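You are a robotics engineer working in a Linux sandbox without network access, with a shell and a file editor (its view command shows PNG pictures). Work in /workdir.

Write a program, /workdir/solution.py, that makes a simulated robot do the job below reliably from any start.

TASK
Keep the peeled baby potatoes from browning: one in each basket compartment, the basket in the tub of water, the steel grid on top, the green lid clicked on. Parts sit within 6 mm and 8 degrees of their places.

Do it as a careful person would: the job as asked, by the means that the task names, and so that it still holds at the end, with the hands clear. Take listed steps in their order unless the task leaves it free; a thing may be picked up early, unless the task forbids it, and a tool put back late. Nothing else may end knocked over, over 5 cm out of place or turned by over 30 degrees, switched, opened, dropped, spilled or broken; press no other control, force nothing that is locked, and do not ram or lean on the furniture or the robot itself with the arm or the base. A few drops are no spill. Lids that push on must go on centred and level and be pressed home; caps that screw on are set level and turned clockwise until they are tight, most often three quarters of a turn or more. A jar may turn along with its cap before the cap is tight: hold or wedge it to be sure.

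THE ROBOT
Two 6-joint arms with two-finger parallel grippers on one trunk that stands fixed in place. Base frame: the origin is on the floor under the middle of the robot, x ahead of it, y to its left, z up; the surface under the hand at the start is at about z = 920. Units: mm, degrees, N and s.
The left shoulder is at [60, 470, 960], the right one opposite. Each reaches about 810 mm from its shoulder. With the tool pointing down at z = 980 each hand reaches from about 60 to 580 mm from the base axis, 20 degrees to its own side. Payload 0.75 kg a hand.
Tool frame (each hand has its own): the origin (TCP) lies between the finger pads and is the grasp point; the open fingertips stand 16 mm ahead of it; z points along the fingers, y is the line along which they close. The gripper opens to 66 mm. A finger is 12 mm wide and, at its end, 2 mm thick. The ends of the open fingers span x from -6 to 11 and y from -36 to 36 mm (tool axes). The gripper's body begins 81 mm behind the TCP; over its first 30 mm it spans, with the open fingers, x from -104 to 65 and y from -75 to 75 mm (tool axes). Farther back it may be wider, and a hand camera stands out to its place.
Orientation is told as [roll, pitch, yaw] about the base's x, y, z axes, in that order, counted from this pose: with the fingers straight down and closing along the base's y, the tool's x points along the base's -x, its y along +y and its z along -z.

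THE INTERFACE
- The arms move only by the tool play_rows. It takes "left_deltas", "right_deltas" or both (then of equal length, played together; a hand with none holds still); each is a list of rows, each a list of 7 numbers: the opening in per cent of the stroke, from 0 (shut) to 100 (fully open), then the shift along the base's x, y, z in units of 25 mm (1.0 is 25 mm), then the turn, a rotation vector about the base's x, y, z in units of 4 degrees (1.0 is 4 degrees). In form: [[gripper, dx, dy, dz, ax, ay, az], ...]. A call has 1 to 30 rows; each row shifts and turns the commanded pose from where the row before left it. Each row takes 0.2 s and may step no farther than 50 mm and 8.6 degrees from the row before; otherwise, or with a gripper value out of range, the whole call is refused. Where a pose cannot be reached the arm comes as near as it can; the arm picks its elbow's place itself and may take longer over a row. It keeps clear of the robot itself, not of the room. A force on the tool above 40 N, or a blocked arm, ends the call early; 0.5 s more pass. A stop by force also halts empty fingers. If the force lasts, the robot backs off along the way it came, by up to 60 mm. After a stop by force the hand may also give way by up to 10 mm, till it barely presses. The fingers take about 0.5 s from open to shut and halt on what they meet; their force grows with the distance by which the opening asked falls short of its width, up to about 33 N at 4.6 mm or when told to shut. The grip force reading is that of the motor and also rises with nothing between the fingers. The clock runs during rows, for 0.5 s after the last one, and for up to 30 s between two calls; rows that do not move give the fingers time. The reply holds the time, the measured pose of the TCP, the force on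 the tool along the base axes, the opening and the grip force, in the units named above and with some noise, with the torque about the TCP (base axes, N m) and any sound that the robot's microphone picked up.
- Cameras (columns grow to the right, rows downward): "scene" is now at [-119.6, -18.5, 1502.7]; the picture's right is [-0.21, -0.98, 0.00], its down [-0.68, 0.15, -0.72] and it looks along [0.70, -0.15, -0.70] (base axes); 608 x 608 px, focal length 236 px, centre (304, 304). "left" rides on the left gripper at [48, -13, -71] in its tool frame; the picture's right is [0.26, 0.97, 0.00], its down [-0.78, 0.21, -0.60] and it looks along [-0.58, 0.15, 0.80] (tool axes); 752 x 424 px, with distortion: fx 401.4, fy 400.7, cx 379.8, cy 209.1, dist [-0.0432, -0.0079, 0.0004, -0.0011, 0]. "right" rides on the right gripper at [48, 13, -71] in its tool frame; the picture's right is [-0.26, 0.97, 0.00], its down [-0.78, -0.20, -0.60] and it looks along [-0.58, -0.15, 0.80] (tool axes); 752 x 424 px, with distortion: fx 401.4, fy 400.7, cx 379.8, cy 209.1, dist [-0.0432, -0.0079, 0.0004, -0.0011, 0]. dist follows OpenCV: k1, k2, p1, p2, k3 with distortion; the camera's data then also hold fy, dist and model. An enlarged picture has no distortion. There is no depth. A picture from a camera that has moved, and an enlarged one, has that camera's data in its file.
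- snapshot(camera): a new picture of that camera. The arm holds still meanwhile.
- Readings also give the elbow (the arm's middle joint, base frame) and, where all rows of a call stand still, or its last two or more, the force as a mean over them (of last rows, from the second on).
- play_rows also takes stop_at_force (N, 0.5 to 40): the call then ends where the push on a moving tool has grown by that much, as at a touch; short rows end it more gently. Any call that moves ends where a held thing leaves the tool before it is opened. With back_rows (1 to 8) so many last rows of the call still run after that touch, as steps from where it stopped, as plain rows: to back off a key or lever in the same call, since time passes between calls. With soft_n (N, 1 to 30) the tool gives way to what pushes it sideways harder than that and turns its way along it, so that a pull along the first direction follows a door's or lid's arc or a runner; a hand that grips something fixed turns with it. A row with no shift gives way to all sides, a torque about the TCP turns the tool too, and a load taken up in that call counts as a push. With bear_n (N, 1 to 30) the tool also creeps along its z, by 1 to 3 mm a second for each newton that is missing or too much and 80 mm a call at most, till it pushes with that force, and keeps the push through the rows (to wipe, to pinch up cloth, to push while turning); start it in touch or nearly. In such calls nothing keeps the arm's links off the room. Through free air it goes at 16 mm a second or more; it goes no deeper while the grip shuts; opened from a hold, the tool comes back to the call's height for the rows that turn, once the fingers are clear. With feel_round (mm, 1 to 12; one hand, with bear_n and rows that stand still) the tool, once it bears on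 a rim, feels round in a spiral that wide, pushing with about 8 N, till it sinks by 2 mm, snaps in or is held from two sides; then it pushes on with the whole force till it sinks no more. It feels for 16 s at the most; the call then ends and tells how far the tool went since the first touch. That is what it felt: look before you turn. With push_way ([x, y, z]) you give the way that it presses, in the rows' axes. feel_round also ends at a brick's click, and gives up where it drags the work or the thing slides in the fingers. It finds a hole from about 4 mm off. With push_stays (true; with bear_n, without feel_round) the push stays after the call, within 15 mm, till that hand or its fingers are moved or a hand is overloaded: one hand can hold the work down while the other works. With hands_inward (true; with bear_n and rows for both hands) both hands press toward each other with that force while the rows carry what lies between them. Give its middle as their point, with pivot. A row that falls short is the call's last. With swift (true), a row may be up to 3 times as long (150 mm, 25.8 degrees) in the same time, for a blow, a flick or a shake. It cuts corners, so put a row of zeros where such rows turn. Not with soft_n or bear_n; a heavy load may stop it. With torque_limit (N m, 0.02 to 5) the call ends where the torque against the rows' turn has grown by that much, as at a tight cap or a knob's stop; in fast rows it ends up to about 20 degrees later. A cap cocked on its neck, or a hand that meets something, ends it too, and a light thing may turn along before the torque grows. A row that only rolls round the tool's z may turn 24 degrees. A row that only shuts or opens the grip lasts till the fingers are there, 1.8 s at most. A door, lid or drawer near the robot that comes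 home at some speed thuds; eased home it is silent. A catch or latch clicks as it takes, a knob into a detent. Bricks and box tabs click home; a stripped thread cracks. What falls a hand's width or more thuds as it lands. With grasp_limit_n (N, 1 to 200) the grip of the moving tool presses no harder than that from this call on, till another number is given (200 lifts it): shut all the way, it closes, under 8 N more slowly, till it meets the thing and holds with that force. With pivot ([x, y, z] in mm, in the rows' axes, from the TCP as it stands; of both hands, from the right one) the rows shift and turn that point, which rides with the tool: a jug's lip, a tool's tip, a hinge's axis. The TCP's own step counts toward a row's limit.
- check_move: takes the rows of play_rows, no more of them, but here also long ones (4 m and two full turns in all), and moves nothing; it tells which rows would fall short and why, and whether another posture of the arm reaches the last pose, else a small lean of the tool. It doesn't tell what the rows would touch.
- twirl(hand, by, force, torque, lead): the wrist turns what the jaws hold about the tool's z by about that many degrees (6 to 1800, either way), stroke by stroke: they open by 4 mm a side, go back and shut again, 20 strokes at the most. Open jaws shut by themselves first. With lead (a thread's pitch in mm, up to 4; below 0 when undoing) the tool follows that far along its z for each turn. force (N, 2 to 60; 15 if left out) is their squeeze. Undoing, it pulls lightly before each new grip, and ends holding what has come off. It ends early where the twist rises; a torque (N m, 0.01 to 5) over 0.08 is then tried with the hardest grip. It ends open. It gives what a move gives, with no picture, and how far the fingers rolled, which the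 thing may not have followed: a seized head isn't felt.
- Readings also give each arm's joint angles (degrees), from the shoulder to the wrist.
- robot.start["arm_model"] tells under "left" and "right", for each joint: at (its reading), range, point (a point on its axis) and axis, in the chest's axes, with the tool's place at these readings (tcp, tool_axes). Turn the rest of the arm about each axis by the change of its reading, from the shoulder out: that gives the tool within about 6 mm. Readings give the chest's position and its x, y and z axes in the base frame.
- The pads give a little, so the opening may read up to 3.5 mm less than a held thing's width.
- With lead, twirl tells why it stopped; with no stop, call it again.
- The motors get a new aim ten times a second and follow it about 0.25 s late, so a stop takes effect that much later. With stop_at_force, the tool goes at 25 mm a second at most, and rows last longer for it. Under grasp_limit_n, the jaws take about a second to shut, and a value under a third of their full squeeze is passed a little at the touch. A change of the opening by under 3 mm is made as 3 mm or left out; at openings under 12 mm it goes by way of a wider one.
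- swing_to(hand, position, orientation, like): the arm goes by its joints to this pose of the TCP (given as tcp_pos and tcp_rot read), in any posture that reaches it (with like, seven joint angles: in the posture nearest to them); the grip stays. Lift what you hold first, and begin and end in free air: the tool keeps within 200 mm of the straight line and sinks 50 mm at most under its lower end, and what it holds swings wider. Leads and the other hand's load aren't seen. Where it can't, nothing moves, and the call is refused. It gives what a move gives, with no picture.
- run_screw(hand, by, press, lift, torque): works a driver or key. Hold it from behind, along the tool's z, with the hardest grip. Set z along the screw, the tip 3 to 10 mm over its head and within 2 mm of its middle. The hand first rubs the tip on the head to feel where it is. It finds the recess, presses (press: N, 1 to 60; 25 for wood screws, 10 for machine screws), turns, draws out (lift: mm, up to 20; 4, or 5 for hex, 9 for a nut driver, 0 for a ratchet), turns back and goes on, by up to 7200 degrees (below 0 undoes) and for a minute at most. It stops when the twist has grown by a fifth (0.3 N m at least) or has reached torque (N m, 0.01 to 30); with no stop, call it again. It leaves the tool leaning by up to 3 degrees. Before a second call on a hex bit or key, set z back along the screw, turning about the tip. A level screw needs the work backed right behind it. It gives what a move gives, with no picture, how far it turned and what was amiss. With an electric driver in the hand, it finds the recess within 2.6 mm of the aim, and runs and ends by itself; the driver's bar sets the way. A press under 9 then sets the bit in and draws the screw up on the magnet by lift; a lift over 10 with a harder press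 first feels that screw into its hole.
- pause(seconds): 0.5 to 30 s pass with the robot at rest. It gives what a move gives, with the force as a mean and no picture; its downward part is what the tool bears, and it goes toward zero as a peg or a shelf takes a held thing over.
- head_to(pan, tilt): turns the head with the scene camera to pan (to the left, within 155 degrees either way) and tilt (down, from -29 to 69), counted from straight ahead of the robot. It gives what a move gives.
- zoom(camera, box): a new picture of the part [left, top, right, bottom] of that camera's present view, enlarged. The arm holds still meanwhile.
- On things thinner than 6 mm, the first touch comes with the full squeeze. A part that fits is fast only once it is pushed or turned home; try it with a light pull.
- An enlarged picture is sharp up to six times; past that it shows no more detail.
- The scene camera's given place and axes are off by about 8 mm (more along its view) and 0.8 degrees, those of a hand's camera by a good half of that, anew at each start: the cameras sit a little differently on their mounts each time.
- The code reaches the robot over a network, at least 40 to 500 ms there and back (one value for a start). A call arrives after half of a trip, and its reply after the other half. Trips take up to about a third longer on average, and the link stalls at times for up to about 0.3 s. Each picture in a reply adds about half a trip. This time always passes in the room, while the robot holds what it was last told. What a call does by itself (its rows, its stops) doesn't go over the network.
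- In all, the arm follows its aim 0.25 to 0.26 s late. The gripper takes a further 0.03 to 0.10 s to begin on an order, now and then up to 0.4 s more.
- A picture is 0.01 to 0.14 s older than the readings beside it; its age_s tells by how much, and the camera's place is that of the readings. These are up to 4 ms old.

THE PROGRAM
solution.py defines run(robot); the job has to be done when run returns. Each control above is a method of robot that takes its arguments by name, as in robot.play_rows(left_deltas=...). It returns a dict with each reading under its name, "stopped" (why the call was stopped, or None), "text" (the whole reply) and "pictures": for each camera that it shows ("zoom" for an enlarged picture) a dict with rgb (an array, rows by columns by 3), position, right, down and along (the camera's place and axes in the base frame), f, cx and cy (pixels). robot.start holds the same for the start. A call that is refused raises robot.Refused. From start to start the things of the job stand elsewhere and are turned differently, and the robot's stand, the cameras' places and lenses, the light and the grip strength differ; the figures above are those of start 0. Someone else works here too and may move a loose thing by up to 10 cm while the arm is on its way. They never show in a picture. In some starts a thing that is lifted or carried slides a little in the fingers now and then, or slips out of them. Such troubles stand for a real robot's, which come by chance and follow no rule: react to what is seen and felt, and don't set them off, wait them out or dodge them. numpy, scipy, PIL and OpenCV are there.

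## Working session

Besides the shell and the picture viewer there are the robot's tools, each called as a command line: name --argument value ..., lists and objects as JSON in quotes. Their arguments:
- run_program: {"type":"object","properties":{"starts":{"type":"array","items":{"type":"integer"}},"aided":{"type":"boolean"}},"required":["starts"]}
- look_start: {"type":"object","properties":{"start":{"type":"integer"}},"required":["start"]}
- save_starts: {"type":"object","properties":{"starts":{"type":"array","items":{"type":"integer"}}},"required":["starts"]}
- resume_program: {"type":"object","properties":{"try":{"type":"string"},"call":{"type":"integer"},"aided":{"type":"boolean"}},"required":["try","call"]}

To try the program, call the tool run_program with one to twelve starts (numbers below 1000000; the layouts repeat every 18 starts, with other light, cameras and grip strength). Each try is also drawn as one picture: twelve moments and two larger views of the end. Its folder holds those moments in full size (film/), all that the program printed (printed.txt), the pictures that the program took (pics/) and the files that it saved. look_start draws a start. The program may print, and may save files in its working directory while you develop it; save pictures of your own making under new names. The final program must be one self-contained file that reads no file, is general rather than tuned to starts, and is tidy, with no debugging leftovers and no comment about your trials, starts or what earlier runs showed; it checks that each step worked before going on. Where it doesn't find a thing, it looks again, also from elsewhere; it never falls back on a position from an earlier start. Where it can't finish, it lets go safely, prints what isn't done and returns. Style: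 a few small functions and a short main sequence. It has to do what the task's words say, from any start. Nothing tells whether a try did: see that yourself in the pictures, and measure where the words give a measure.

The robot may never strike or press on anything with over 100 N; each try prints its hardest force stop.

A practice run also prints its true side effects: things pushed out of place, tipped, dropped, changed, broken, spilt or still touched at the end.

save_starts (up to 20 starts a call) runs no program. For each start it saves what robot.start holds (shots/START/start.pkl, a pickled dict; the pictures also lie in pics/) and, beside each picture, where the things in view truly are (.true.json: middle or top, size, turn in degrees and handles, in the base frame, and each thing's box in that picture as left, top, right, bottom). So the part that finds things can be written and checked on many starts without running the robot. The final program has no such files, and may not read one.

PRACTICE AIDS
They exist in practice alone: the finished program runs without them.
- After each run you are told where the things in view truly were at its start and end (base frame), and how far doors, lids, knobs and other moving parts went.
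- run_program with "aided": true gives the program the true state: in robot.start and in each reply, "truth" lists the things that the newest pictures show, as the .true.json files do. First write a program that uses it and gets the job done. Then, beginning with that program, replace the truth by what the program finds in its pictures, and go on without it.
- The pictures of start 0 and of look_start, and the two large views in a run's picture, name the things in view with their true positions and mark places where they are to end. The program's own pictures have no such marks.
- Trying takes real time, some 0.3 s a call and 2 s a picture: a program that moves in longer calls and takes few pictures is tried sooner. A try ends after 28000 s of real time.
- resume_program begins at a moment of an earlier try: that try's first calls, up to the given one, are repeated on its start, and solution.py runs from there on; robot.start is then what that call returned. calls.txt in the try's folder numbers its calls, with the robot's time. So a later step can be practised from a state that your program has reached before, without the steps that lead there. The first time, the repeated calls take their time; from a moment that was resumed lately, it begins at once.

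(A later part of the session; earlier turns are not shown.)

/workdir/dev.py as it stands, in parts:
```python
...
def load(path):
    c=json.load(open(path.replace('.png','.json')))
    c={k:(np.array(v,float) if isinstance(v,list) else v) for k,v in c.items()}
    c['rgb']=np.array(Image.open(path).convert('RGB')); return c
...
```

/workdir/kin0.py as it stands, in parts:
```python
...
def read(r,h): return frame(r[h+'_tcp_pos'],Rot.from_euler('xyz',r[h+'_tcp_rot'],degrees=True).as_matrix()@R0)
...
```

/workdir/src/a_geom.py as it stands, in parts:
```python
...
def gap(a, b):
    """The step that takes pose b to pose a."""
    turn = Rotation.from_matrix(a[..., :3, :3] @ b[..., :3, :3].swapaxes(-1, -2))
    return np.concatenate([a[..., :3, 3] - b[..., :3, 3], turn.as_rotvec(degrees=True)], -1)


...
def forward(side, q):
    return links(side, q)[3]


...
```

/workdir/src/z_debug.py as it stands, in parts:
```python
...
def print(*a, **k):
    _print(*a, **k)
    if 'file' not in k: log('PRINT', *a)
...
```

```bash
cd /workdir; for s in 5 11; do echo == $s; tail -22 runs/009_start$s/log.txt | cut -c1-210 | sed -e 's/(. calls.*//' | tail -16; done; echo == 14; tail -22 runs/009_start14/log.txt | cut -c1-210 | sed -e 's/(. calls.*//' 
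```

```text
== 5
[377 552s] glide right [ 439.9   -1.  1068.7] lean 30 to 50 x -130 miss [-0.2  0.5  1.   0.   0.3 -0.3] w 29.1 
[378 552s] sight rim match 0.50 [441.4   1.1 920.1] tilt 0.1 yaw 0 off [-0.4 -0.1  0.1  0.   0.1  0. ] sd [ 8.7  4.  23.6  1.5  5.5] truth [] 
[378 552s] look_again tub moved 0.8 [441.    1.1 920.1] tilt 0.1 yaw 0 
[378 552s] settle right miss [-0.2  0.5  1.   0.   0.3 -0.3] lead [ 0.1  0.4 -2.   0.1  0.7  0.4] 
[379 552s] sight lid match 0.97 [ 442.8    0.9 1038. ] tilt 0.6 yaw 0 off [ 0.8  0.2 -0.6  0.3 -0.3  0. ] sd [1.2 0.4 1.1 0.3 0.3] truth [(440, -1, 1056, 1)] 
[379 552s] line_up miss [-1.1  0.3  1.5 -0.3  0.6 -0.3] 
[382 556s] glide right [ 439.3   -1.  1046.4] lean 30 to 50 x -130 miss [-0.8 -0.7  2.7 -0.  -0.1  0. ] w 29.1 
[382 556s] settle right miss [-0.8 -0.7  2.7 -0.  -0.1  0. ] lead [ 0.2 -0.2 -1.3 -0.1  0.9  0.5] 
[383 558s] grip right width 43.0 
[384 559s] TEXT heard: snap
[388 564s] glide right [ 420.2  -25.6 1100.1] lean 30 to 50 x -130 miss [-0.1  0.2  2.6  0.6 -0.4  0. ] w 43.1 
[389 570s] swing right [ 300. -517. 1160.] lean 0 to 0 x 180 q [-10. -19.  88.  -3. 110.  -8.] miss [  2.3  -0.7 -11.8   0.4   2.2  -0.2] 
[390 570s] sight lid match 0.80 [ 441.     1.3 1014.6] tilt 0.0 yaw -0 off [-1.5 -0.7  0.7 -0.  -0.1  0. ] sd [1.2 0.4 1.1 0.2 0.2] truth [(440, -1, 1032, 0)] 
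[390 570s] look_again lid moved 1.8 [ 441.     1.3 1014.6] tilt 0.0 yaw -0 
[390 570s] PRINT Done: the potatoes are under water, under the grid and the lid.
[390 570s] RSS MB 253 cpu 32.049697132
== 11
[426 635s] glide right [ 438.7 -245.5 1070.2] lean 0 to 153 x -40 miss [-0.2 -1.9 -0.  -0.2  0.1 -0.2] w 29.0 
[427 635s] sight rim match 0.51 [ 438.6 -245.2  919.8] tilt 0.1 yaw 0 off [-0.1  0.3  0.   0.   0.   0. ] sd [ 4.8  2.9 12.2  1.4  3.3] truth [] 
[427 635s] look_again tub moved 0.7 [ 438.3 -245.   920. ] tilt 0.0 yaw 0 
[429 637s] settle right miss [ 0.4 -0.4 -0.5  0.1  0.   0.1] lead [ 0.3 -1.2  1.7 -0.6 -2.2  0.3] 
[430 637s] sight lid match 0.77 [ 439.  -245.7 1040.1] tilt 0.1 yaw -0 off [ 0.6 -0.5  0.1 -0.   0.  -0. ] sd [1.1 0.6 1.  0.2 0.3] truth [(445, -241, 1058, 0)] 
[430 637s] line_up miss [-0.3  0.2 -0.6  0.1  0.   0.1] 
[433 641s] glide right [ 438.  -245.  1047.1] lean 0 to 114 x -40 miss [-0.5 -0.3  2.   0.2 -0.3  0. ] w 29.0 
[433 641s] settle right miss [-0.5 -0.3  2.   0.2 -0.3  0. ] lead [ 0.3 -2.2  2.3 -0.4 -2.7  0.2] 
[434 642s] TEXT heard: snap
[434 642s] grip right width 42.9 
[439 649s] glide right [ 439.2 -244.5 1109.2] lean 0 to 164 x -40 miss [-1.4 -1.  -0.2 -0.1  0.3 -0. ] w 42.9 
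[440 656s] swing right [ 300. -517. 1160.] lean 0 to 0 x 180 q [-10. -18.  90.   1. 107. -12.] miss [-1.8 -0.8  2.9 -0.3  0.8 -0.2] 
[441 656s] sight lid match 0.82 [ 439.3 -245.2 1014.3] tilt 0.1 yaw -0 off [ 0.3  0.1 -0.2  0.2 -0.2 -0. ] sd [1.2 0.6 1.1 0.2 0.2] truth [(445, -240, 1032, 0)] 
[441 656s] look_again lid moved 0.3 [ 439.3 -245.2 1014.3] tilt 0.1 yaw -0 
[441 656s] PRINT Done: the potatoes are under water, under the grid and the lid.
[441 656s] RSS MB 257 cpu 37.108142195
== 14
[478 677s] swing right [ 300. -517. 1160.] lean 0 to 0 x 180 q [-11. -18.  87.  -1. 110. -13.] miss [  2.8   0.5 -11.3   0.4   0.7  -0.5] 
[479 677s] sight lid match 0.79 [ 477.5  -31.2 1014.1] tilt 0.1 yaw 0 off [ 0.7  0.2 -2.8 -0.  -0.   0. ] sd [1.3 0.4 1.  0.2 0.2] truth [(485, -35, 1032, 0)] 
[479 677s] look_again lid moved 2.9 [ 477.5  -31.2 1014.1] tilt 0.1 yaw 0 
[479 677s] plan_press cost 7.3 left [-6.6  7.9 48.3] lean 40 to -50 x 130 open 0 end None 
[479 677s] plan_press cost 4.0 right [-5.1 -6.1 49.9] lean 30 to 50 x -130 open 0 end None 
[480 684s] swing right [ 451.4  -62.2 1120.3] lean 30 to 50 x -130 q [45. 25. 43.  2. 82. -6.] miss [  4.7   6.  -21.8  -0.2  -0.2   0.2] 
[482 686s] settle right miss [ 0.5  0.1 -1.9 -0.1 -0.1  0.2] lead [ 0.2 -2.9  7.4  0.1 -7.2 -0.2] 
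[488 692s] glide right [ 472.3  -37.3 1072. ] lean 30 to 50 x -130 miss [-0.5 -0.8  0.4 -0.1  0.1  0.1] w 0.0 
[491 695s] settle right miss [ 0.6  0.4  0.4  0.3 -0.2  0.1] lead [ 0.1 -2.4  6.4  0.2 -6.9 -0.1] 
[493 697s] glide right [ 472.3  -37.3 1064. ] lean 30 to 50 x -130 miss [-0.3  0.  -3.7 -0.7  0.4 -0.2] w 0.0 
[494 699s] TEXT heard: snap
[494 699s] press 5 N [ 469.5  -39.6 1067.8] lean 27 to 51 x -130 lead [-0.1 -2.   6.4  0.2 -6.3 -0.1] force [-4.9 -4.  -1.4] 
[495 701s] press 0 N [ 467.5  -41.4 1075.9] lean 25 to 52 x -129 lead [ 0.  -3.5  8.6 -0.  -7.7  0. ] force [-6.1 -7.2 -4.5] 
[498 704s] glide TROUBLE the right hand met something
[498 704s] PRINT Starting the step anew: the right hand met something.
[498 704s] let_go left 
[498 704s] let_go right 
[499 705s] swing right [ 300. -517. 1160.] lean 0 to 0 x 180 q [44. 40. 16.  2. 98. -6.] miss [-157.8 -456.3   15.6  -11.8   25.4  -49.8] 
[500 705s] sight lid match 0.78 [ 477.3  -31.6 1013.9] tilt 0.1 yaw 0 off [-0.2 -0.4 -0.2  0.  -0.  -0. ] sd [1.3 0.4 1.1 0.2 0.2] truth [(484, -35, 1032, 0)] 
[500 705s] look_again lid moved 0.5 [ 477.3  -31.6 1013.9] tilt 0.1 yaw 0 
[500 705s] PRINT Done: the potatoes are under water, under the grid and the lid.
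[500 705s] RSS MB 253 cpu 39.707807529
```

```bash
cd /workdir; grep -nE "right" runs/009_start14/log.txt | grep -E "settle|swing|STOP|PRINT|TROUBLE|grip|let_go|plan_step" | cut -c1-190 | sed -e 's/(. calls.*//' | sed -n '8,60p'
```

```text
101:[93 172s] let_go right 
234:[276 423s] plan_step cost 3.5 right [-1.7 -4.6 77.4] lean 55 to 70 x 70 open 44 end [487.3 -36.7 926. ] tilt 0.0 yaw -0 
235:[278 433s] swing right [ 382.4   58.9 1043. ] lean 55 to 70 x 70 q [ 54.  22.  79.  25.  30. 147.] miss [ 5.7  2.2  3.9  1.7 -1.2 -0.1] 
236:[280 435s] settle right miss [ 0.  -0.3 -1.6 -0.2  0.1 -0.1] lead [-0.1 -0.2  0.3  1.8 -1.8 -1.4] 
239:[287 442s] settle right miss [-1.1  0.2  0.4 -0.2  0.1  0.1] lead [ 0.2 -0.2 -0.6  1.  -0.7 -0.8] 
240:[288 443s] grip right width 12.9 
242:[292 449s] STOPPED stopped in row 4 (right hand): the held thing left the tool; the commanded pose is now the measured one
244:[292 449s] glide TROUBLE the right arm stopped: stopped in row 4 (right hand): the held thing left the tool; the commanded pose is now the measured one
245:[292 449s] PRINT Starting the step anew: the right arm stopped: stopped in row 4 (right hand): the held thing left the tool; the commanded pose is now the measured one.
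247:[293 450s] grip right width 0.0 
248:[294 452s] grip right width 14.1 
250:[299 458s] let_go right 
251:[301 466s] swing right [ 300. -517. 1160.] lean 0 to 0 x 180 q [-11. -16.  85.  -1. 113. -13.] miss [  3.7   0.9 -12.7  -0.4  -1.8  -0.6] 
261:[309 466s] plan_step cost 3.0 right [-2.3 -4.  77.9] lean 50 to 60 x -120 open 44 end [487.3 -36.7 926. ] tilt 0.0 yaw -2 
262:[311 479s] swing right [ 370.    68.5 1047.9] lean 50 to 58 x -122 q [60. 20. 74. -2. 36.  2.] miss [  8.6   7.3 -20.5  -0.3  -0.5  -0.1] 
263:[313 481s] settle right miss [ 1.2  1.4 -4.  -0.1 -0.1 -0.2] lead [-0.2  0.1  2.8 -0.9 -5.8  1. ] 
266:[320 487s] settle right miss [-0.7  0.  -0.7 -0.   0.  -0. ] lead [-0.1  0.1  2.5 -0.4 -5.6  0.4] 
267:[321 488s] grip right width 13.2 
279:[341 512s] settle right miss [-0.1  0.7 -3.9 -0.3  0.4  0.1] lead [-0.1 -1.5  3.9  3.  -5.9 -3.1] 
281:[345 516s] settle right miss [ 0.2  0.3 -0.5 -0.2 -0.1  0. ] lead [ 0.1 -1.4  4.1  2.2 -5.5 -2.5] 
285:[358 528s] settle right miss [-0.3  0.9 -1.   0.2  0.2  0.2] lead [-0.1  0.8  2.2  5.9 -4.4 -5.9] 
286:[359 530s] grip right width 27.3 
288:[365 542s] swing right [ 300. -517. 1160.] lean 0 to 0 x 180 q [-11. -16.  87.   2. 111. -15.] miss [-3.8 -8.5 -1.9 -2.9 -1.2 -4.3] 
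336:[431 616s] plan_step cost 1.2 right [-1.9 -2.3 30.2] lean 30 to 50 x -130 open 62 end [ 477.   -31.3 1014.5] tilt 0.0 yaw 0 
337:[432 621s] swing right [ 431.1 -291.8 1006.2] lean 30 to 50 x -130 q [ 17.  -6. 109.  18.  52. -41.] miss [  6.5   9.  -18.8   0.5   0.6   1.5] 
338:[435 624s] settle right miss [ 1.   0.1  0.7  0.2 -0.5 -0.1] lead [-0.   0.5  2.6  2.9 -5.2 -2.9] 
341:[442 630s] settle right miss [ 0.4  0.7  0.7  0.3 -0.3  0. ] lead [ 0.   1.2  2.5  4.1 -5.3 -4. ] 
342:[443 632s] grip right width 28.8 
357:[463 657s] settle right miss [ 0.2 -0.1  0.5  0.  -0.3 -0.1] lead [-0.1 -4.8  7.4 -0.  -7.4  0.1] 
359:[466 659s] settle right miss [-0.4  0.5 -0.7 -0.1  0.1  0.3] lead [-0.1 -4.1  6.7  0.2 -6.8 -0.2] 
363:[471 663s] settle right miss [ 0.3  0.  -0.4 -0.   0.1 -0. ] lead [-0.1 -3.5  5.9  0.2 -6.7 -0. ] 
364:[472 665s] grip right width 42.9 
366:[478 677s] swing right [ 300. -517. 1160.] lean 0 to 0 x 180 q [-11. -18.  87.  -1. 110. -13.] miss [  2.8   0.5 -11.3   0.4   0.7  -0.5] 
371:[480 684s] swing right [ 451.4  -62.2 1120.3] lean 30 to 50 x -130 q [45. 25. 43.  2. 82. -6.] miss [  4.7   6.  -21.8  -0.2  -0.2   0.2] 
372:[482 686s] settle right miss [ 0.5  0.1 -1.9 -0.1 -0.1  0.2] lead [ 0.2 -2.9  7.4  0.1 -7.2 -0.2] 
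374:[491 695s] settle right miss [ 0.6  0.4  0.4  0.3 -0.2  0.1] lead [ 0.1 -2.4  6.4  0.2 -6.9 -0.1] 
379:[498 704s] glide TROUBLE the right hand met something
380:[498 704s] PRINT Starting the step anew: the right hand met something.
382:[498 704s] let_go right 
383:[499 705s] swing right [ 300. -517. 1160.] lean 0 to 0 x 180 q [44. 40. 16.  2. 98. -6.] miss [-157.8 -456.3   15.6  -11.8   25.4  -49.8] 
```

```bash
cd /workdir; cat > t18.py <<'EOF'
import pickle,sys
exec(open('src/a_geom.py').read())
np.set_printoptions(precision=1, suppress=True, linewidth=200)
S=[s for s in pickle.load(open('runs/009_start14/servo.pkl','rb')) if s[0]=='right']
for k,(s,aim,q,F,M) in enumerate(S):
    if 18<=k<42 or k>len(S)-9:
        a,p=forward(s,aim),forward(s,q); print(k,'aim',a[:3,3],'pos',p[:3,3],'lead',gap(a,p),'F',F)
EOF
python3 t18.py; sed -n '241,244p' runs/009_start14/log.txt | cut -c1-200;  tail -8 runs/009_start14/calls.txt
```

```text
18 aim [ 406.6  109.2 1076.9] pos [ 409.4  109.  1044.2] lead [-2.8  0.2 32.7  3.9 -1.9  0.2] F [-0.5 -0.9 -6.3]
19 aim [ 405.1  106.4 1113.1] pos [ 407.5  109.  1071.6] lead [-2.4 -2.6 41.5  4.4 -2.2  0.1] F [ 2.5  1.8 -5.1]
20 aim [ 407.1  107.2 1118.9] pos [ 407.2  107.2 1118.7] lead [-0.1  0.   0.2 -0.   0.  -0. ] F [3.  3.8 2.1]
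21 aim [ 407.1  107.2 1118.9] pos [ 406.9  107.6 1118.3] lead [ 0.2 -0.4  0.6 -0.  -0.1 -0.1] F [-0.9 -2.  -0.8]
22 aim [ 403.4   97.  1126.2] pos [ 403.5  101.3 1114.8] lead [-0.1 -4.3 11.4  0.8 -0.8 -0.1] F [6.3 8.5 3.4]
23 aim [ 399.4   83.9 1140.7] pos [ 399.9   87.5 1131.4] lead [-0.5 -3.6  9.3  1.1 -0.6 -0.3] F [6.  8.6 2.9]
24 aim [ 395.4   73.4 1148.8] pos [ 396.1   77.3 1141.5] lead [-0.7 -3.9  7.3  0.7 -0.4 -0.4] F [6.3 9.1 4.2]
25 aim [ 391.5   62.9 1154.8] pos [ 392.2   68.3 1147.8] lead [-0.7 -5.4  7.   0.6 -0.5 -0.3] F [5.5 8.  1.7]
26 aim [ 387.8   51.6 1161.5] pos [ 389.6   57.  1155.8] lead [-1.8 -5.4  5.7  0.3 -0.5  0. ] F [5.  7.8 2.9]
27 aim [ 299.9 -519.3 1160. ] pos [ 302.1 -521.2 1173.1] lead [ -2.2   1.9 -13.1  -0.3  -2.3  -0.1] F [ 4.8 -0.8  2.5]
28 aim [ 371.7   61.5 1063. ] pos [ 368.8   58.3 1069.2] lead [ 2.9  3.2 -6.2  2.4 -1.4 -0.1] F [-3.7 -5.  -1.2]
29 aim [ 377.4   66.6 1048.8] pos [ 372.7   64.8 1054.6] lead [ 4.7  1.8 -5.8  2.5 -1.5 -0.3] F [-3.1 -3.6 -0.7]
30 aim [ 380.5   67.2 1044.7] pos [ 376.1   64.3 1052.7] lead [ 4.4  2.9 -8.   2.4 -1.5 -0.3] F [-1.5 -2.9  0.9]
31 aim [ 385.2   74.3 1037.1] pos [ 381.    71.7 1042.6] lead [ 4.2  2.6 -5.5  2.4 -1.5 -0.2] F [-2.3 -3.4 -0.7]
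32 aim [ 389.8   81.3 1031.3] pos [ 385.3   78.8 1036.5] lead [ 4.5  2.5 -5.2  2.5 -1.5 -0.1] F [-3.5 -6.3 -1. ]
33 aim [ 394.8   88.3 1024.5] pos [ 389.7   84.8 1029. ] lead [ 5.1  3.5 -4.5  2.7 -1.6 -0.1] F [-4.  -5.5 -1.7]
34 aim [ 399.9   96.2 1017.6] pos [ 395.5   93.2 1021.7] lead [ 4.4  3.  -4.1  2.7 -1.6 -0. ] F [-2.9 -6.3 -1.4]
35 aim [ 404.3  103.3 1010.6] pos [ 399.7   99.6 1015. ] lead [ 4.6  3.7 -4.4  2.6 -1.6 -0. ] F [-3.1 -6.3 -0.3]
36 aim [ 409.   110.9 1002.9] pos [ 405.1  107.4 1008. ] lead [ 3.9  3.5 -5.1  2.6 -1.6 -0.1] F [-3.7 -6.6 -0.9]
37 aim [ 409.   110.9 1002.9] pos [ 405.2  108.3 1008.7] lead [ 3.8  2.6 -5.8  2.4 -1.3 -0.4] F [-3.2 -4.2  0.6]
38 aim [ 410.   111.6 1029.2] pos [ 405.7  108.2 1027.7] lead [ 4.3  3.4  1.5  3.2 -1.9 -0.4] F [-3.7 -7.7 -4.8]
39 aim [ 410.8  112.1 1060.8] pos [ 408.6  110.3 1061.8] lead [ 2.2  1.8 -1.   2.9 -1.7 -0.3] F [ 2.   0.5 -0.8]
40 aim [ 409.8  111.2 1087.1] pos [ 408.3  108.6 1085.4] lead [ 1.5  2.6  1.7  3.  -1.5 -0.2] F [-4.5 -8.6 -5.5]
41 aim [ 409.6  112.  1115.6] pos [ 409.6  111.  1115.6] lead [-0.   1.  -0.   3.1 -2.  -0. ] F [-5.7 -9.9 -6.4]
134 aim [ 480.8  -38.4 1062.1] pos [ 480.4  -40.9 1068.8] lead [ 0.4  2.5 -6.7  2.3 -2.1  0.1] F [2.8 3.6 1.5]
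135 aim [ 480.   -39.2 1057.7] pos [ 480.6  -40.8 1068.5] lead [ -0.6   1.6 -10.8   1.4  -1.5  -0.2] F [4.7 4.2 8.3]
136 aim [ 479.8  -41.8 1056.9] pos [ 477.6  -43.2 1068.7] lead [  2.2   1.4 -11.8   1.5  -1.2  -0.2] F [-4.9 -4.  -1.4]
137 aim [ 477.6  -43.2 1068.7] pos [ 475.7  -45.  1076.8] lead [ 1.9  1.8 -8.1  1.9 -1.8 -0.2] F [-6.1 -7.2 -4.5]
138 aim [ 475.   -46.6 1090. ] pos [ 473.6  -47.3 1092.2] lead [ 1.4  0.7 -2.2  2.2 -2.  -0.3] F [-3.7 -3.6 -4. ]
139 aim [ 471.2  -51.9 1108.2] pos [ 469.3  -51.8 1111.5] lead [ 1.9 -0.1 -3.3  2.3 -2.1 -0.4] F [-3.3 -4.7 -3.3]
140 aim [ 466.7  -58.3 1130.2] pos [ 465.7  -57.3 1132.7] lead [ 1.  -1.  -2.5  2.4 -2.  -0.4] F [-1.3 -1.9 -2.7]
141 aim [ 300.5 -519.6 1158.5] pos [ 466.   -64.4 1145. ] lead [-165.5 -455.2   13.5  -10.9   22.4  -50.3] F [-2.9 -2.6 -1.4]
[288 443s] grasp cost 3.5 right [-1.7 -4.6 77.4] lean 55 to 70 x 70 open 44 end [487.3 -36.7 926. ] tilt 0.0 yaw -0 held [-60.2  -0.3  47.7] (7 calls 11.0s)
[292 449s] STOPPED stopped in row 4 (right hand): the held thing left the tool; the commanded pose is now the measured one
[292 449s] TEXT heard: thud
[292 449s] glide TROUBLE the right arm stopped: stopped in row 4 (right hand): the held thing left the tool; the commanded pose is now the measured one
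493 697.4 s play_rows
494 699.0 s play_rows
495 700.6 s play_rows
496 701.8 s play_rows
497 703.0 s play_rows
498 704.2 s play_rows
499 705.1 s play_rows
500 705.2 s zoom
```

```bash
cd /workdir; for s in 5 14 12; do echo == $s; grep -E "plan_step.*end \[|look_again tub moved ([2-9]|[1-9][0-9])|line_up|find_post [0-9]|PRINT" runs/009_start$s/log.txt | cut -c1-200 | sed -e 's/(. calls.*//'; done; echo;  awk '/line_up/{c++} c>=3' runs/009_start12/log.txt | grep -E "sight (lid|rim)|settle|grip|line_up" | cut -c1-200 | sed -e 's/(. calls.*//' | sed -n '5,30p'
```

```text
== 5
[195 319s] look_again tub moved 3.1 [448.3   9.1 920.1] tilt 0.1 yaw 0 
[200 319s] plan_step cost 10.4 left [ 0.  0. 80.] lean 0 to 0 x 180 open 44 end [363.2 159.  928.1] tilt 0.0 yaw -6 
[225 358s] line_up miss [-0.4  0.3 -0.2  0.2  0.3 -0.2] 
[250 385s] plan_step cost 6.3 right [-1.7 -4.6 77.4] lean 55 to 70 x -110 open 44 end [448.2   9.  926. ] tilt 0.0 yaw -7 
[283 430s] line_up miss [ 0.2 -0.1  1.6  0.1  0.   0.2] 
[303 457s] look_again tub moved 10.1 [441.7   1.2 920. ] tilt 0.1 yaw 0 
[304 457s] find_post 0.6312013631985222 [440.7   1.6 926. ] tilt 0.0 yaw -0 tub [441.7   1.2 920. ] truth [(439, 0, 969, 0)] [] 
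[306 457s] find_post 0.6134797556216397 [440.6   1.6 926. ] tilt 0.0 yaw -0 tub [441.7   1.2 920. ] truth [(439, 0, 969, 0)] [] 
[307 457s] plan_step cost 4.6 left [-1.9  2.3 24.2] lean 30 to -50 x 130 open 56 end [440.6   1.6 975.6] tilt 0.0 yaw 0 
[335 494s] line_up miss [-1.   0.1 -0.   0.1 -0.2 -0.3] 
[351 516s] find_post 0.5264650968867257 [442.1   1.  926. ] tilt 0.0 yaw -0 tub [441.7   1.2 920. ] truth [(440, -1, 969, 0)] [] 
[353 516s] plan_step cost 1.1 right [-1.9 -2.3 30.2] lean 30 to 50 x -130 open 62 end [ 441.8    1.2 1014.5] tilt 0.0 yaw -0 
[379 552s] line_up miss [-1.1  0.3  1.5 -0.3  0.6 -0.3] 
[390 570s] PRINT Done: the potatoes are under water, under the grid and the lid.
== 14
[87 164s] PRINT Starting the step anew: the potato is not where it was.
[219 352s] plan_step cost 7.5 left [-1.2  1.  79.8] lean 15 to -40 x 140 open 44 end [402.3 113.3 928. ] tilt 0.0 yaw -0 
[252 398s] line_up miss [-0.1 -0.6  1.  -0.1 -0.  -0.1] 
[276 423s] plan_step cost 3.5 right [-1.7 -4.6 77.4] lean 55 to 70 x 70 open 44 end [487.3 -36.7 926. ] tilt 0.0 yaw -0 
[292 449s] PRINT Starting the step anew: the right arm stopped: stopped in row 4 (right hand): the held thing left the tool; the commanded pose is now the measured one.
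[309 466s] plan_step cost 3.0 right [-2.3 -4.  77.9] lean 50 to 60 x -120 open 44 end [487.3 -36.7 926. ] tilt 0.0 yaw -2 
[346 516s] line_up miss [-0.8  0.1  0.4 -0.1 -0.1  0.2] (13 calls 27.4s)
[366 542s] look_again tub moved 4.0 [484.1 -39.5 920. ] tilt 0.1 yaw 0 
[367 542s] find_post 0.5910757251007199 [483.3 -40.9 926. ] tilt 0.0 yaw -3 tub [484.1 -39.5 920. ] truth [(491, -44, 969, 0)] [] 
[369 542s] find_post 0.5922010707931722 [483.4 -40.9 926. ] tilt 0.0 yaw -3 tub [484.1 -39.5 920. ] truth [(491, -44, 969, 0)] [] 
[370 542s] plan_step cost 5.2 left [-2.7  3.3 23.2] lean 45 to -50 x 130 open 56 end [483.4 -40.9 975.6] tilt 0.0 yaw -0 
[407 588s] line_up miss [-1.1  0.1 -0.9  0.3  0.3 -0. ] (12 calls 25.3s)
[428 616s] look_again tub moved 10.2 [477.  -31.3 920. ] tilt 0.1 yaw 0 
[429 616s] find_post 0.6044598458391643 [477.6 -31.8 926. ] tilt 0.0 yaw -3 tub [477.  -31.3 920. ] truth [(485, -35, 969, 0)] [] 
[431 616s] plan_step cost 1.2 right [-1.9 -2.3 30.2] lean 30 to 50 x -130 open 62 end [ 477.   -31.3 1014.5] tilt 0.0 yaw 0 
[467 659s] line_up miss [-0.3  0.3 -0.4 -0.2  0.2  0.3] (10 calls 20.5s)
[498 704s] PRINT Starting the step anew: the right hand met something.
[500 705s] PRINT Done: the potatoes are under water, under the grid and the lid.
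== 12
[202 338s] plan_step cost 6.3 left [-1.   1.8 79.6] lean 20 to -60 x 120 open 44 end [404.1  52.4 928. ] tilt 0.0 yaw 6 
[230 381s] line_up miss [-1.4  0.5  0.8  0.   0.4  0.3] 
[256 410s] plan_step cost 2.3 right [-2.7 -3.3 78.2] lean 45 to 50 x -130 open 44 end [489.1 -97.6 926. ] tilt 0.0 yaw 6 
[290 456s] line_up miss [ 0.1 -0.2 -1.7 -0.2  0.4  0.1] 
[311 483s] find_post 0.46708545115221595 [488.3 -96.  926. ] tilt 0.0 yaw -8 tub [489.3 -97.6 919.9] truth [(494, -89, 969, 0)] [] 
[313 483s] find_post 0.4584503710832399 [488.  -96.1 926. ] tilt 0.0 yaw -8 tub [489.4 -97.5 920. ] truth [(494, -89, 969, 0)] [] 
[314 483s] plan_step cost 8.4 left [-1.6  4.3 22.9] lean 50 to -70 x 110 open 56 end [488.  -96.1 975.6] tilt 0.0 yaw 15 
[364 544s] line_up miss [-0.6  0.6  0.2  0.1  0.2  0.1] (18 calls 40.8s)
[380 568s] look_again tub moved 5.0 [485.8 -93.2 919.9] tilt 0.1 yaw 0 
[381 568s] find_post 0.6610423302948352 [484.9 -92.  926. ] tilt 0.0 yaw -8 tub [485.8 -93.2 919.9] truth [(491, -85, 969, 0)] [] 
[383 568s] plan_step cost 0.7 right [-1.9 -1.6 30.4] lean 25 to 40 x -140 open 62 end [ 485.8  -93.1 1014.5] tilt 0.0 yaw 0 
[417 613s] line_up miss [-0.2 -0.2  0.5 -0.6  0.3 -0. ] 
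[440 653s] look_again tub moved 16.4 [479.7 -77.3 920. ] tilt 0.0 yaw 0 (12 calls 46.2s)
[440 653s] plan_step cost 0.7 right [-1.9 -1.6 30.4] lean 25 to 40 x -140 open 62 end [ 479.7  -77.3 1014.5] tilt 0.0 yaw 0 
[455 679s] look_again tub moved 16.6 [485.3 -92.9 920. ] tilt 0.1 yaw 0 
[455 679s] PRINT Starting the step anew: the tub has been moved.
[471 702s] plan_step cost 0.8 right [-1.9 -1.6 30.4] lean 25 to 40 x -140 open 62 end [ 484.9  -93.2 1014.5] tilt 0.0 yaw -0 
[490 727s] line_up miss [-0.2 -1.2  0.9 -0.1  0.1  0.1] 
[527 784s] PRINT Done: the potatoes are under water, under the grid and the lid.

[382 568s] sight lid match 0.87 [ 526.5 -410.6  919.6] tilt 0.1 yaw 0 off [ 0.4 -0.2 -0.3 -0.  -0.  -0. ] sd [1.3 0.9 1.2 0.2 0.2] truth [(531, -403, 938, 0)] 
[383 568s] sight rim match 0.51 [486.1 -93.1 919.8] tilt 0.2 yaw 0 off [ 0.3  0.1 -0.1 -0.1 -0.   0. ] sd [3.6 0.8 2.5 0.3 0.4] truth [] 
[386 576s] settle right miss [ 1.3 -1.6 -0.8 -0.1  0.  -0.2] lead [ 1.   0.2  0.6 -1.4 -1.8  1.5] 
[387 576s] sight lid match 0.86 [ 526.6 -410.   921.3] tilt 0.0 yaw 0 off [ 0.4  0.4  1.5  0.1  0.  -0. ] sd [0.5 0.5 0.5 0.3 0.3] truth [(531, -403, 938, 0)] 
[393 583s] settle right miss [-0.2  0.6 -1.  -0.   0.2  0. ] lead [ 0.9  0.3  0.2 -1.1 -1.5  1.3] 
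[394 584s] grip right width 28.9 
[411 608s] sight rim match 0.50 [485.4 -93.  920. ] tilt 0.1 yaw 0 off [-0.4  0.1  0.1 -0.   0.1 -0. ] sd [18.8  9.2 31.9  1.9  5.6] truth [] 
[413 610s] settle right miss [-0.1  0.1 -0.4 -0.2  0.2  0.1] lead [ 0.4  0.9 -2.5 -1.1  1.   0.5] 
[414 610s] sight lid match 0.90 [ 486.   -90.3 1033.9] tilt 6.5 yaw -0 off [ 0.   2.8 -6.   5.4 -3.1 -0. ] sd [1.3 0.5 1.  0.3 0.3] truth [(491, -85, 1052, 6)] 
[416 613s] settle right miss [ 0.6  0.2  0.3 -0.5  0.3 -0. ] lead [ 0.7  1.1 -2.9 -1.1  1.   0.5] 
[417 613s] sight lid match 0.91 [ 486.   -92.9 1039. ] tilt 0.6 yaw 0 off [ 0.7  0.1 -0.2  0.1  0.1 -0. ] sd [1.2 0.5 0.9 0.2 0.3] truth [(491, -86, 1057, 1)] 
[417 613s] line_up miss [-0.2 -0.2  0.5 -0.6  0.3 -0. ] 
[420 616s] settle right miss [-1.2 -0.5 -1.3  0.1  0.1 -0. ] lead [ 0.6 -0.8 -0.3 -1.  -0.3  0.6] 
[421 618s] grip right width 43.7 
[428 630s] sight lid match 0.84 [ 487.3  -92.  1016.9] tilt 2.6 yaw 0 off [ 0.2  0.7 -0.9  1.7 -2.   0. ] sd [1.3 0.4 1.1 0.2 0.2] truth [(492, -85, 1035, 3)] 
[429 630s] sight rim none 
[432 630s] sight rim none 
[433 630s] sight rim none 
[434 630s] sight rim none 
[435 630s] sight rim none 
[437 639s] sight rim none 
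[437 639s] sight rim none 
[440 653s] sight rim none 
[440 653s] sight rim match 0.41 [478.9 -78.7 926.6] tilt 3.0 yaw 0 off [-2.1 12.3  6.6  1.9  2.3 -0. ] sd [3.8 4.9 3.2 1.5 1.5] truth [] 
[444 668s] settle right miss [ 1.1 -0.6 -1.4 -0.3  0.2 -0.2] lead [ 0.6  0.6 -1.2 -1.3  0.2  1.1] 
[445 668s] sight lid match 0.81 [ 486.9  -91.7 1017.9] tilt 2.5 yaw 0 off [-0.3  0.3  1.   0.   0.1  0. ] sd [0.6 0.5 0.5 0.3 0.3] truth [(492, -85, 1035, 3)] 
```

```bash
cd /workdir; ls; ls runs; wc -l src/*.py; cat build.sh
```

```text
build.sh
dev.py
kin0.py
lib0.py
lib1.py
mont.py
pick.py
pics
runs
shots
solution.py
src
start0
t1.py
t10.py
t11.py
t12.py
t13.py
t14.py
t15.py
t16.py
t17.py
t18.py
t2.py
t3.py
t4.py
t5.py
t6.py
t7.py
t8.py
t9.py
tmp
vis0.py
002_start1
003_start0
004_start0
005_start0
005_start11
005_start7
006_start1
006_start12
006_start15
006_start17
006_start23
006_start26
006_start29
006_start38
006_start4
006_start45
006_start50
006_start67
007_start0
008_start0
009_start1
009_start11
009_start12
009_start14
009_start17
009_start2
009_start3
009_start4
009_start5
009_start6
009_start7
009_start8
  150 src/a_geom.py
  260 src/b_vision.py
  106 src/c_arm.py
  236 src/d_cell.py
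  154 src/e_plan.py
  271 src/f_job.py
   38 src/g_main.py
   78 src/z_debug.py
 1293 total
#!/bin/bash
cd /workdir; cat src/[a-g]_*.py "$@" > solution.py; python3 -c "import ast;ast.parse(open('solution.py').read())"
```

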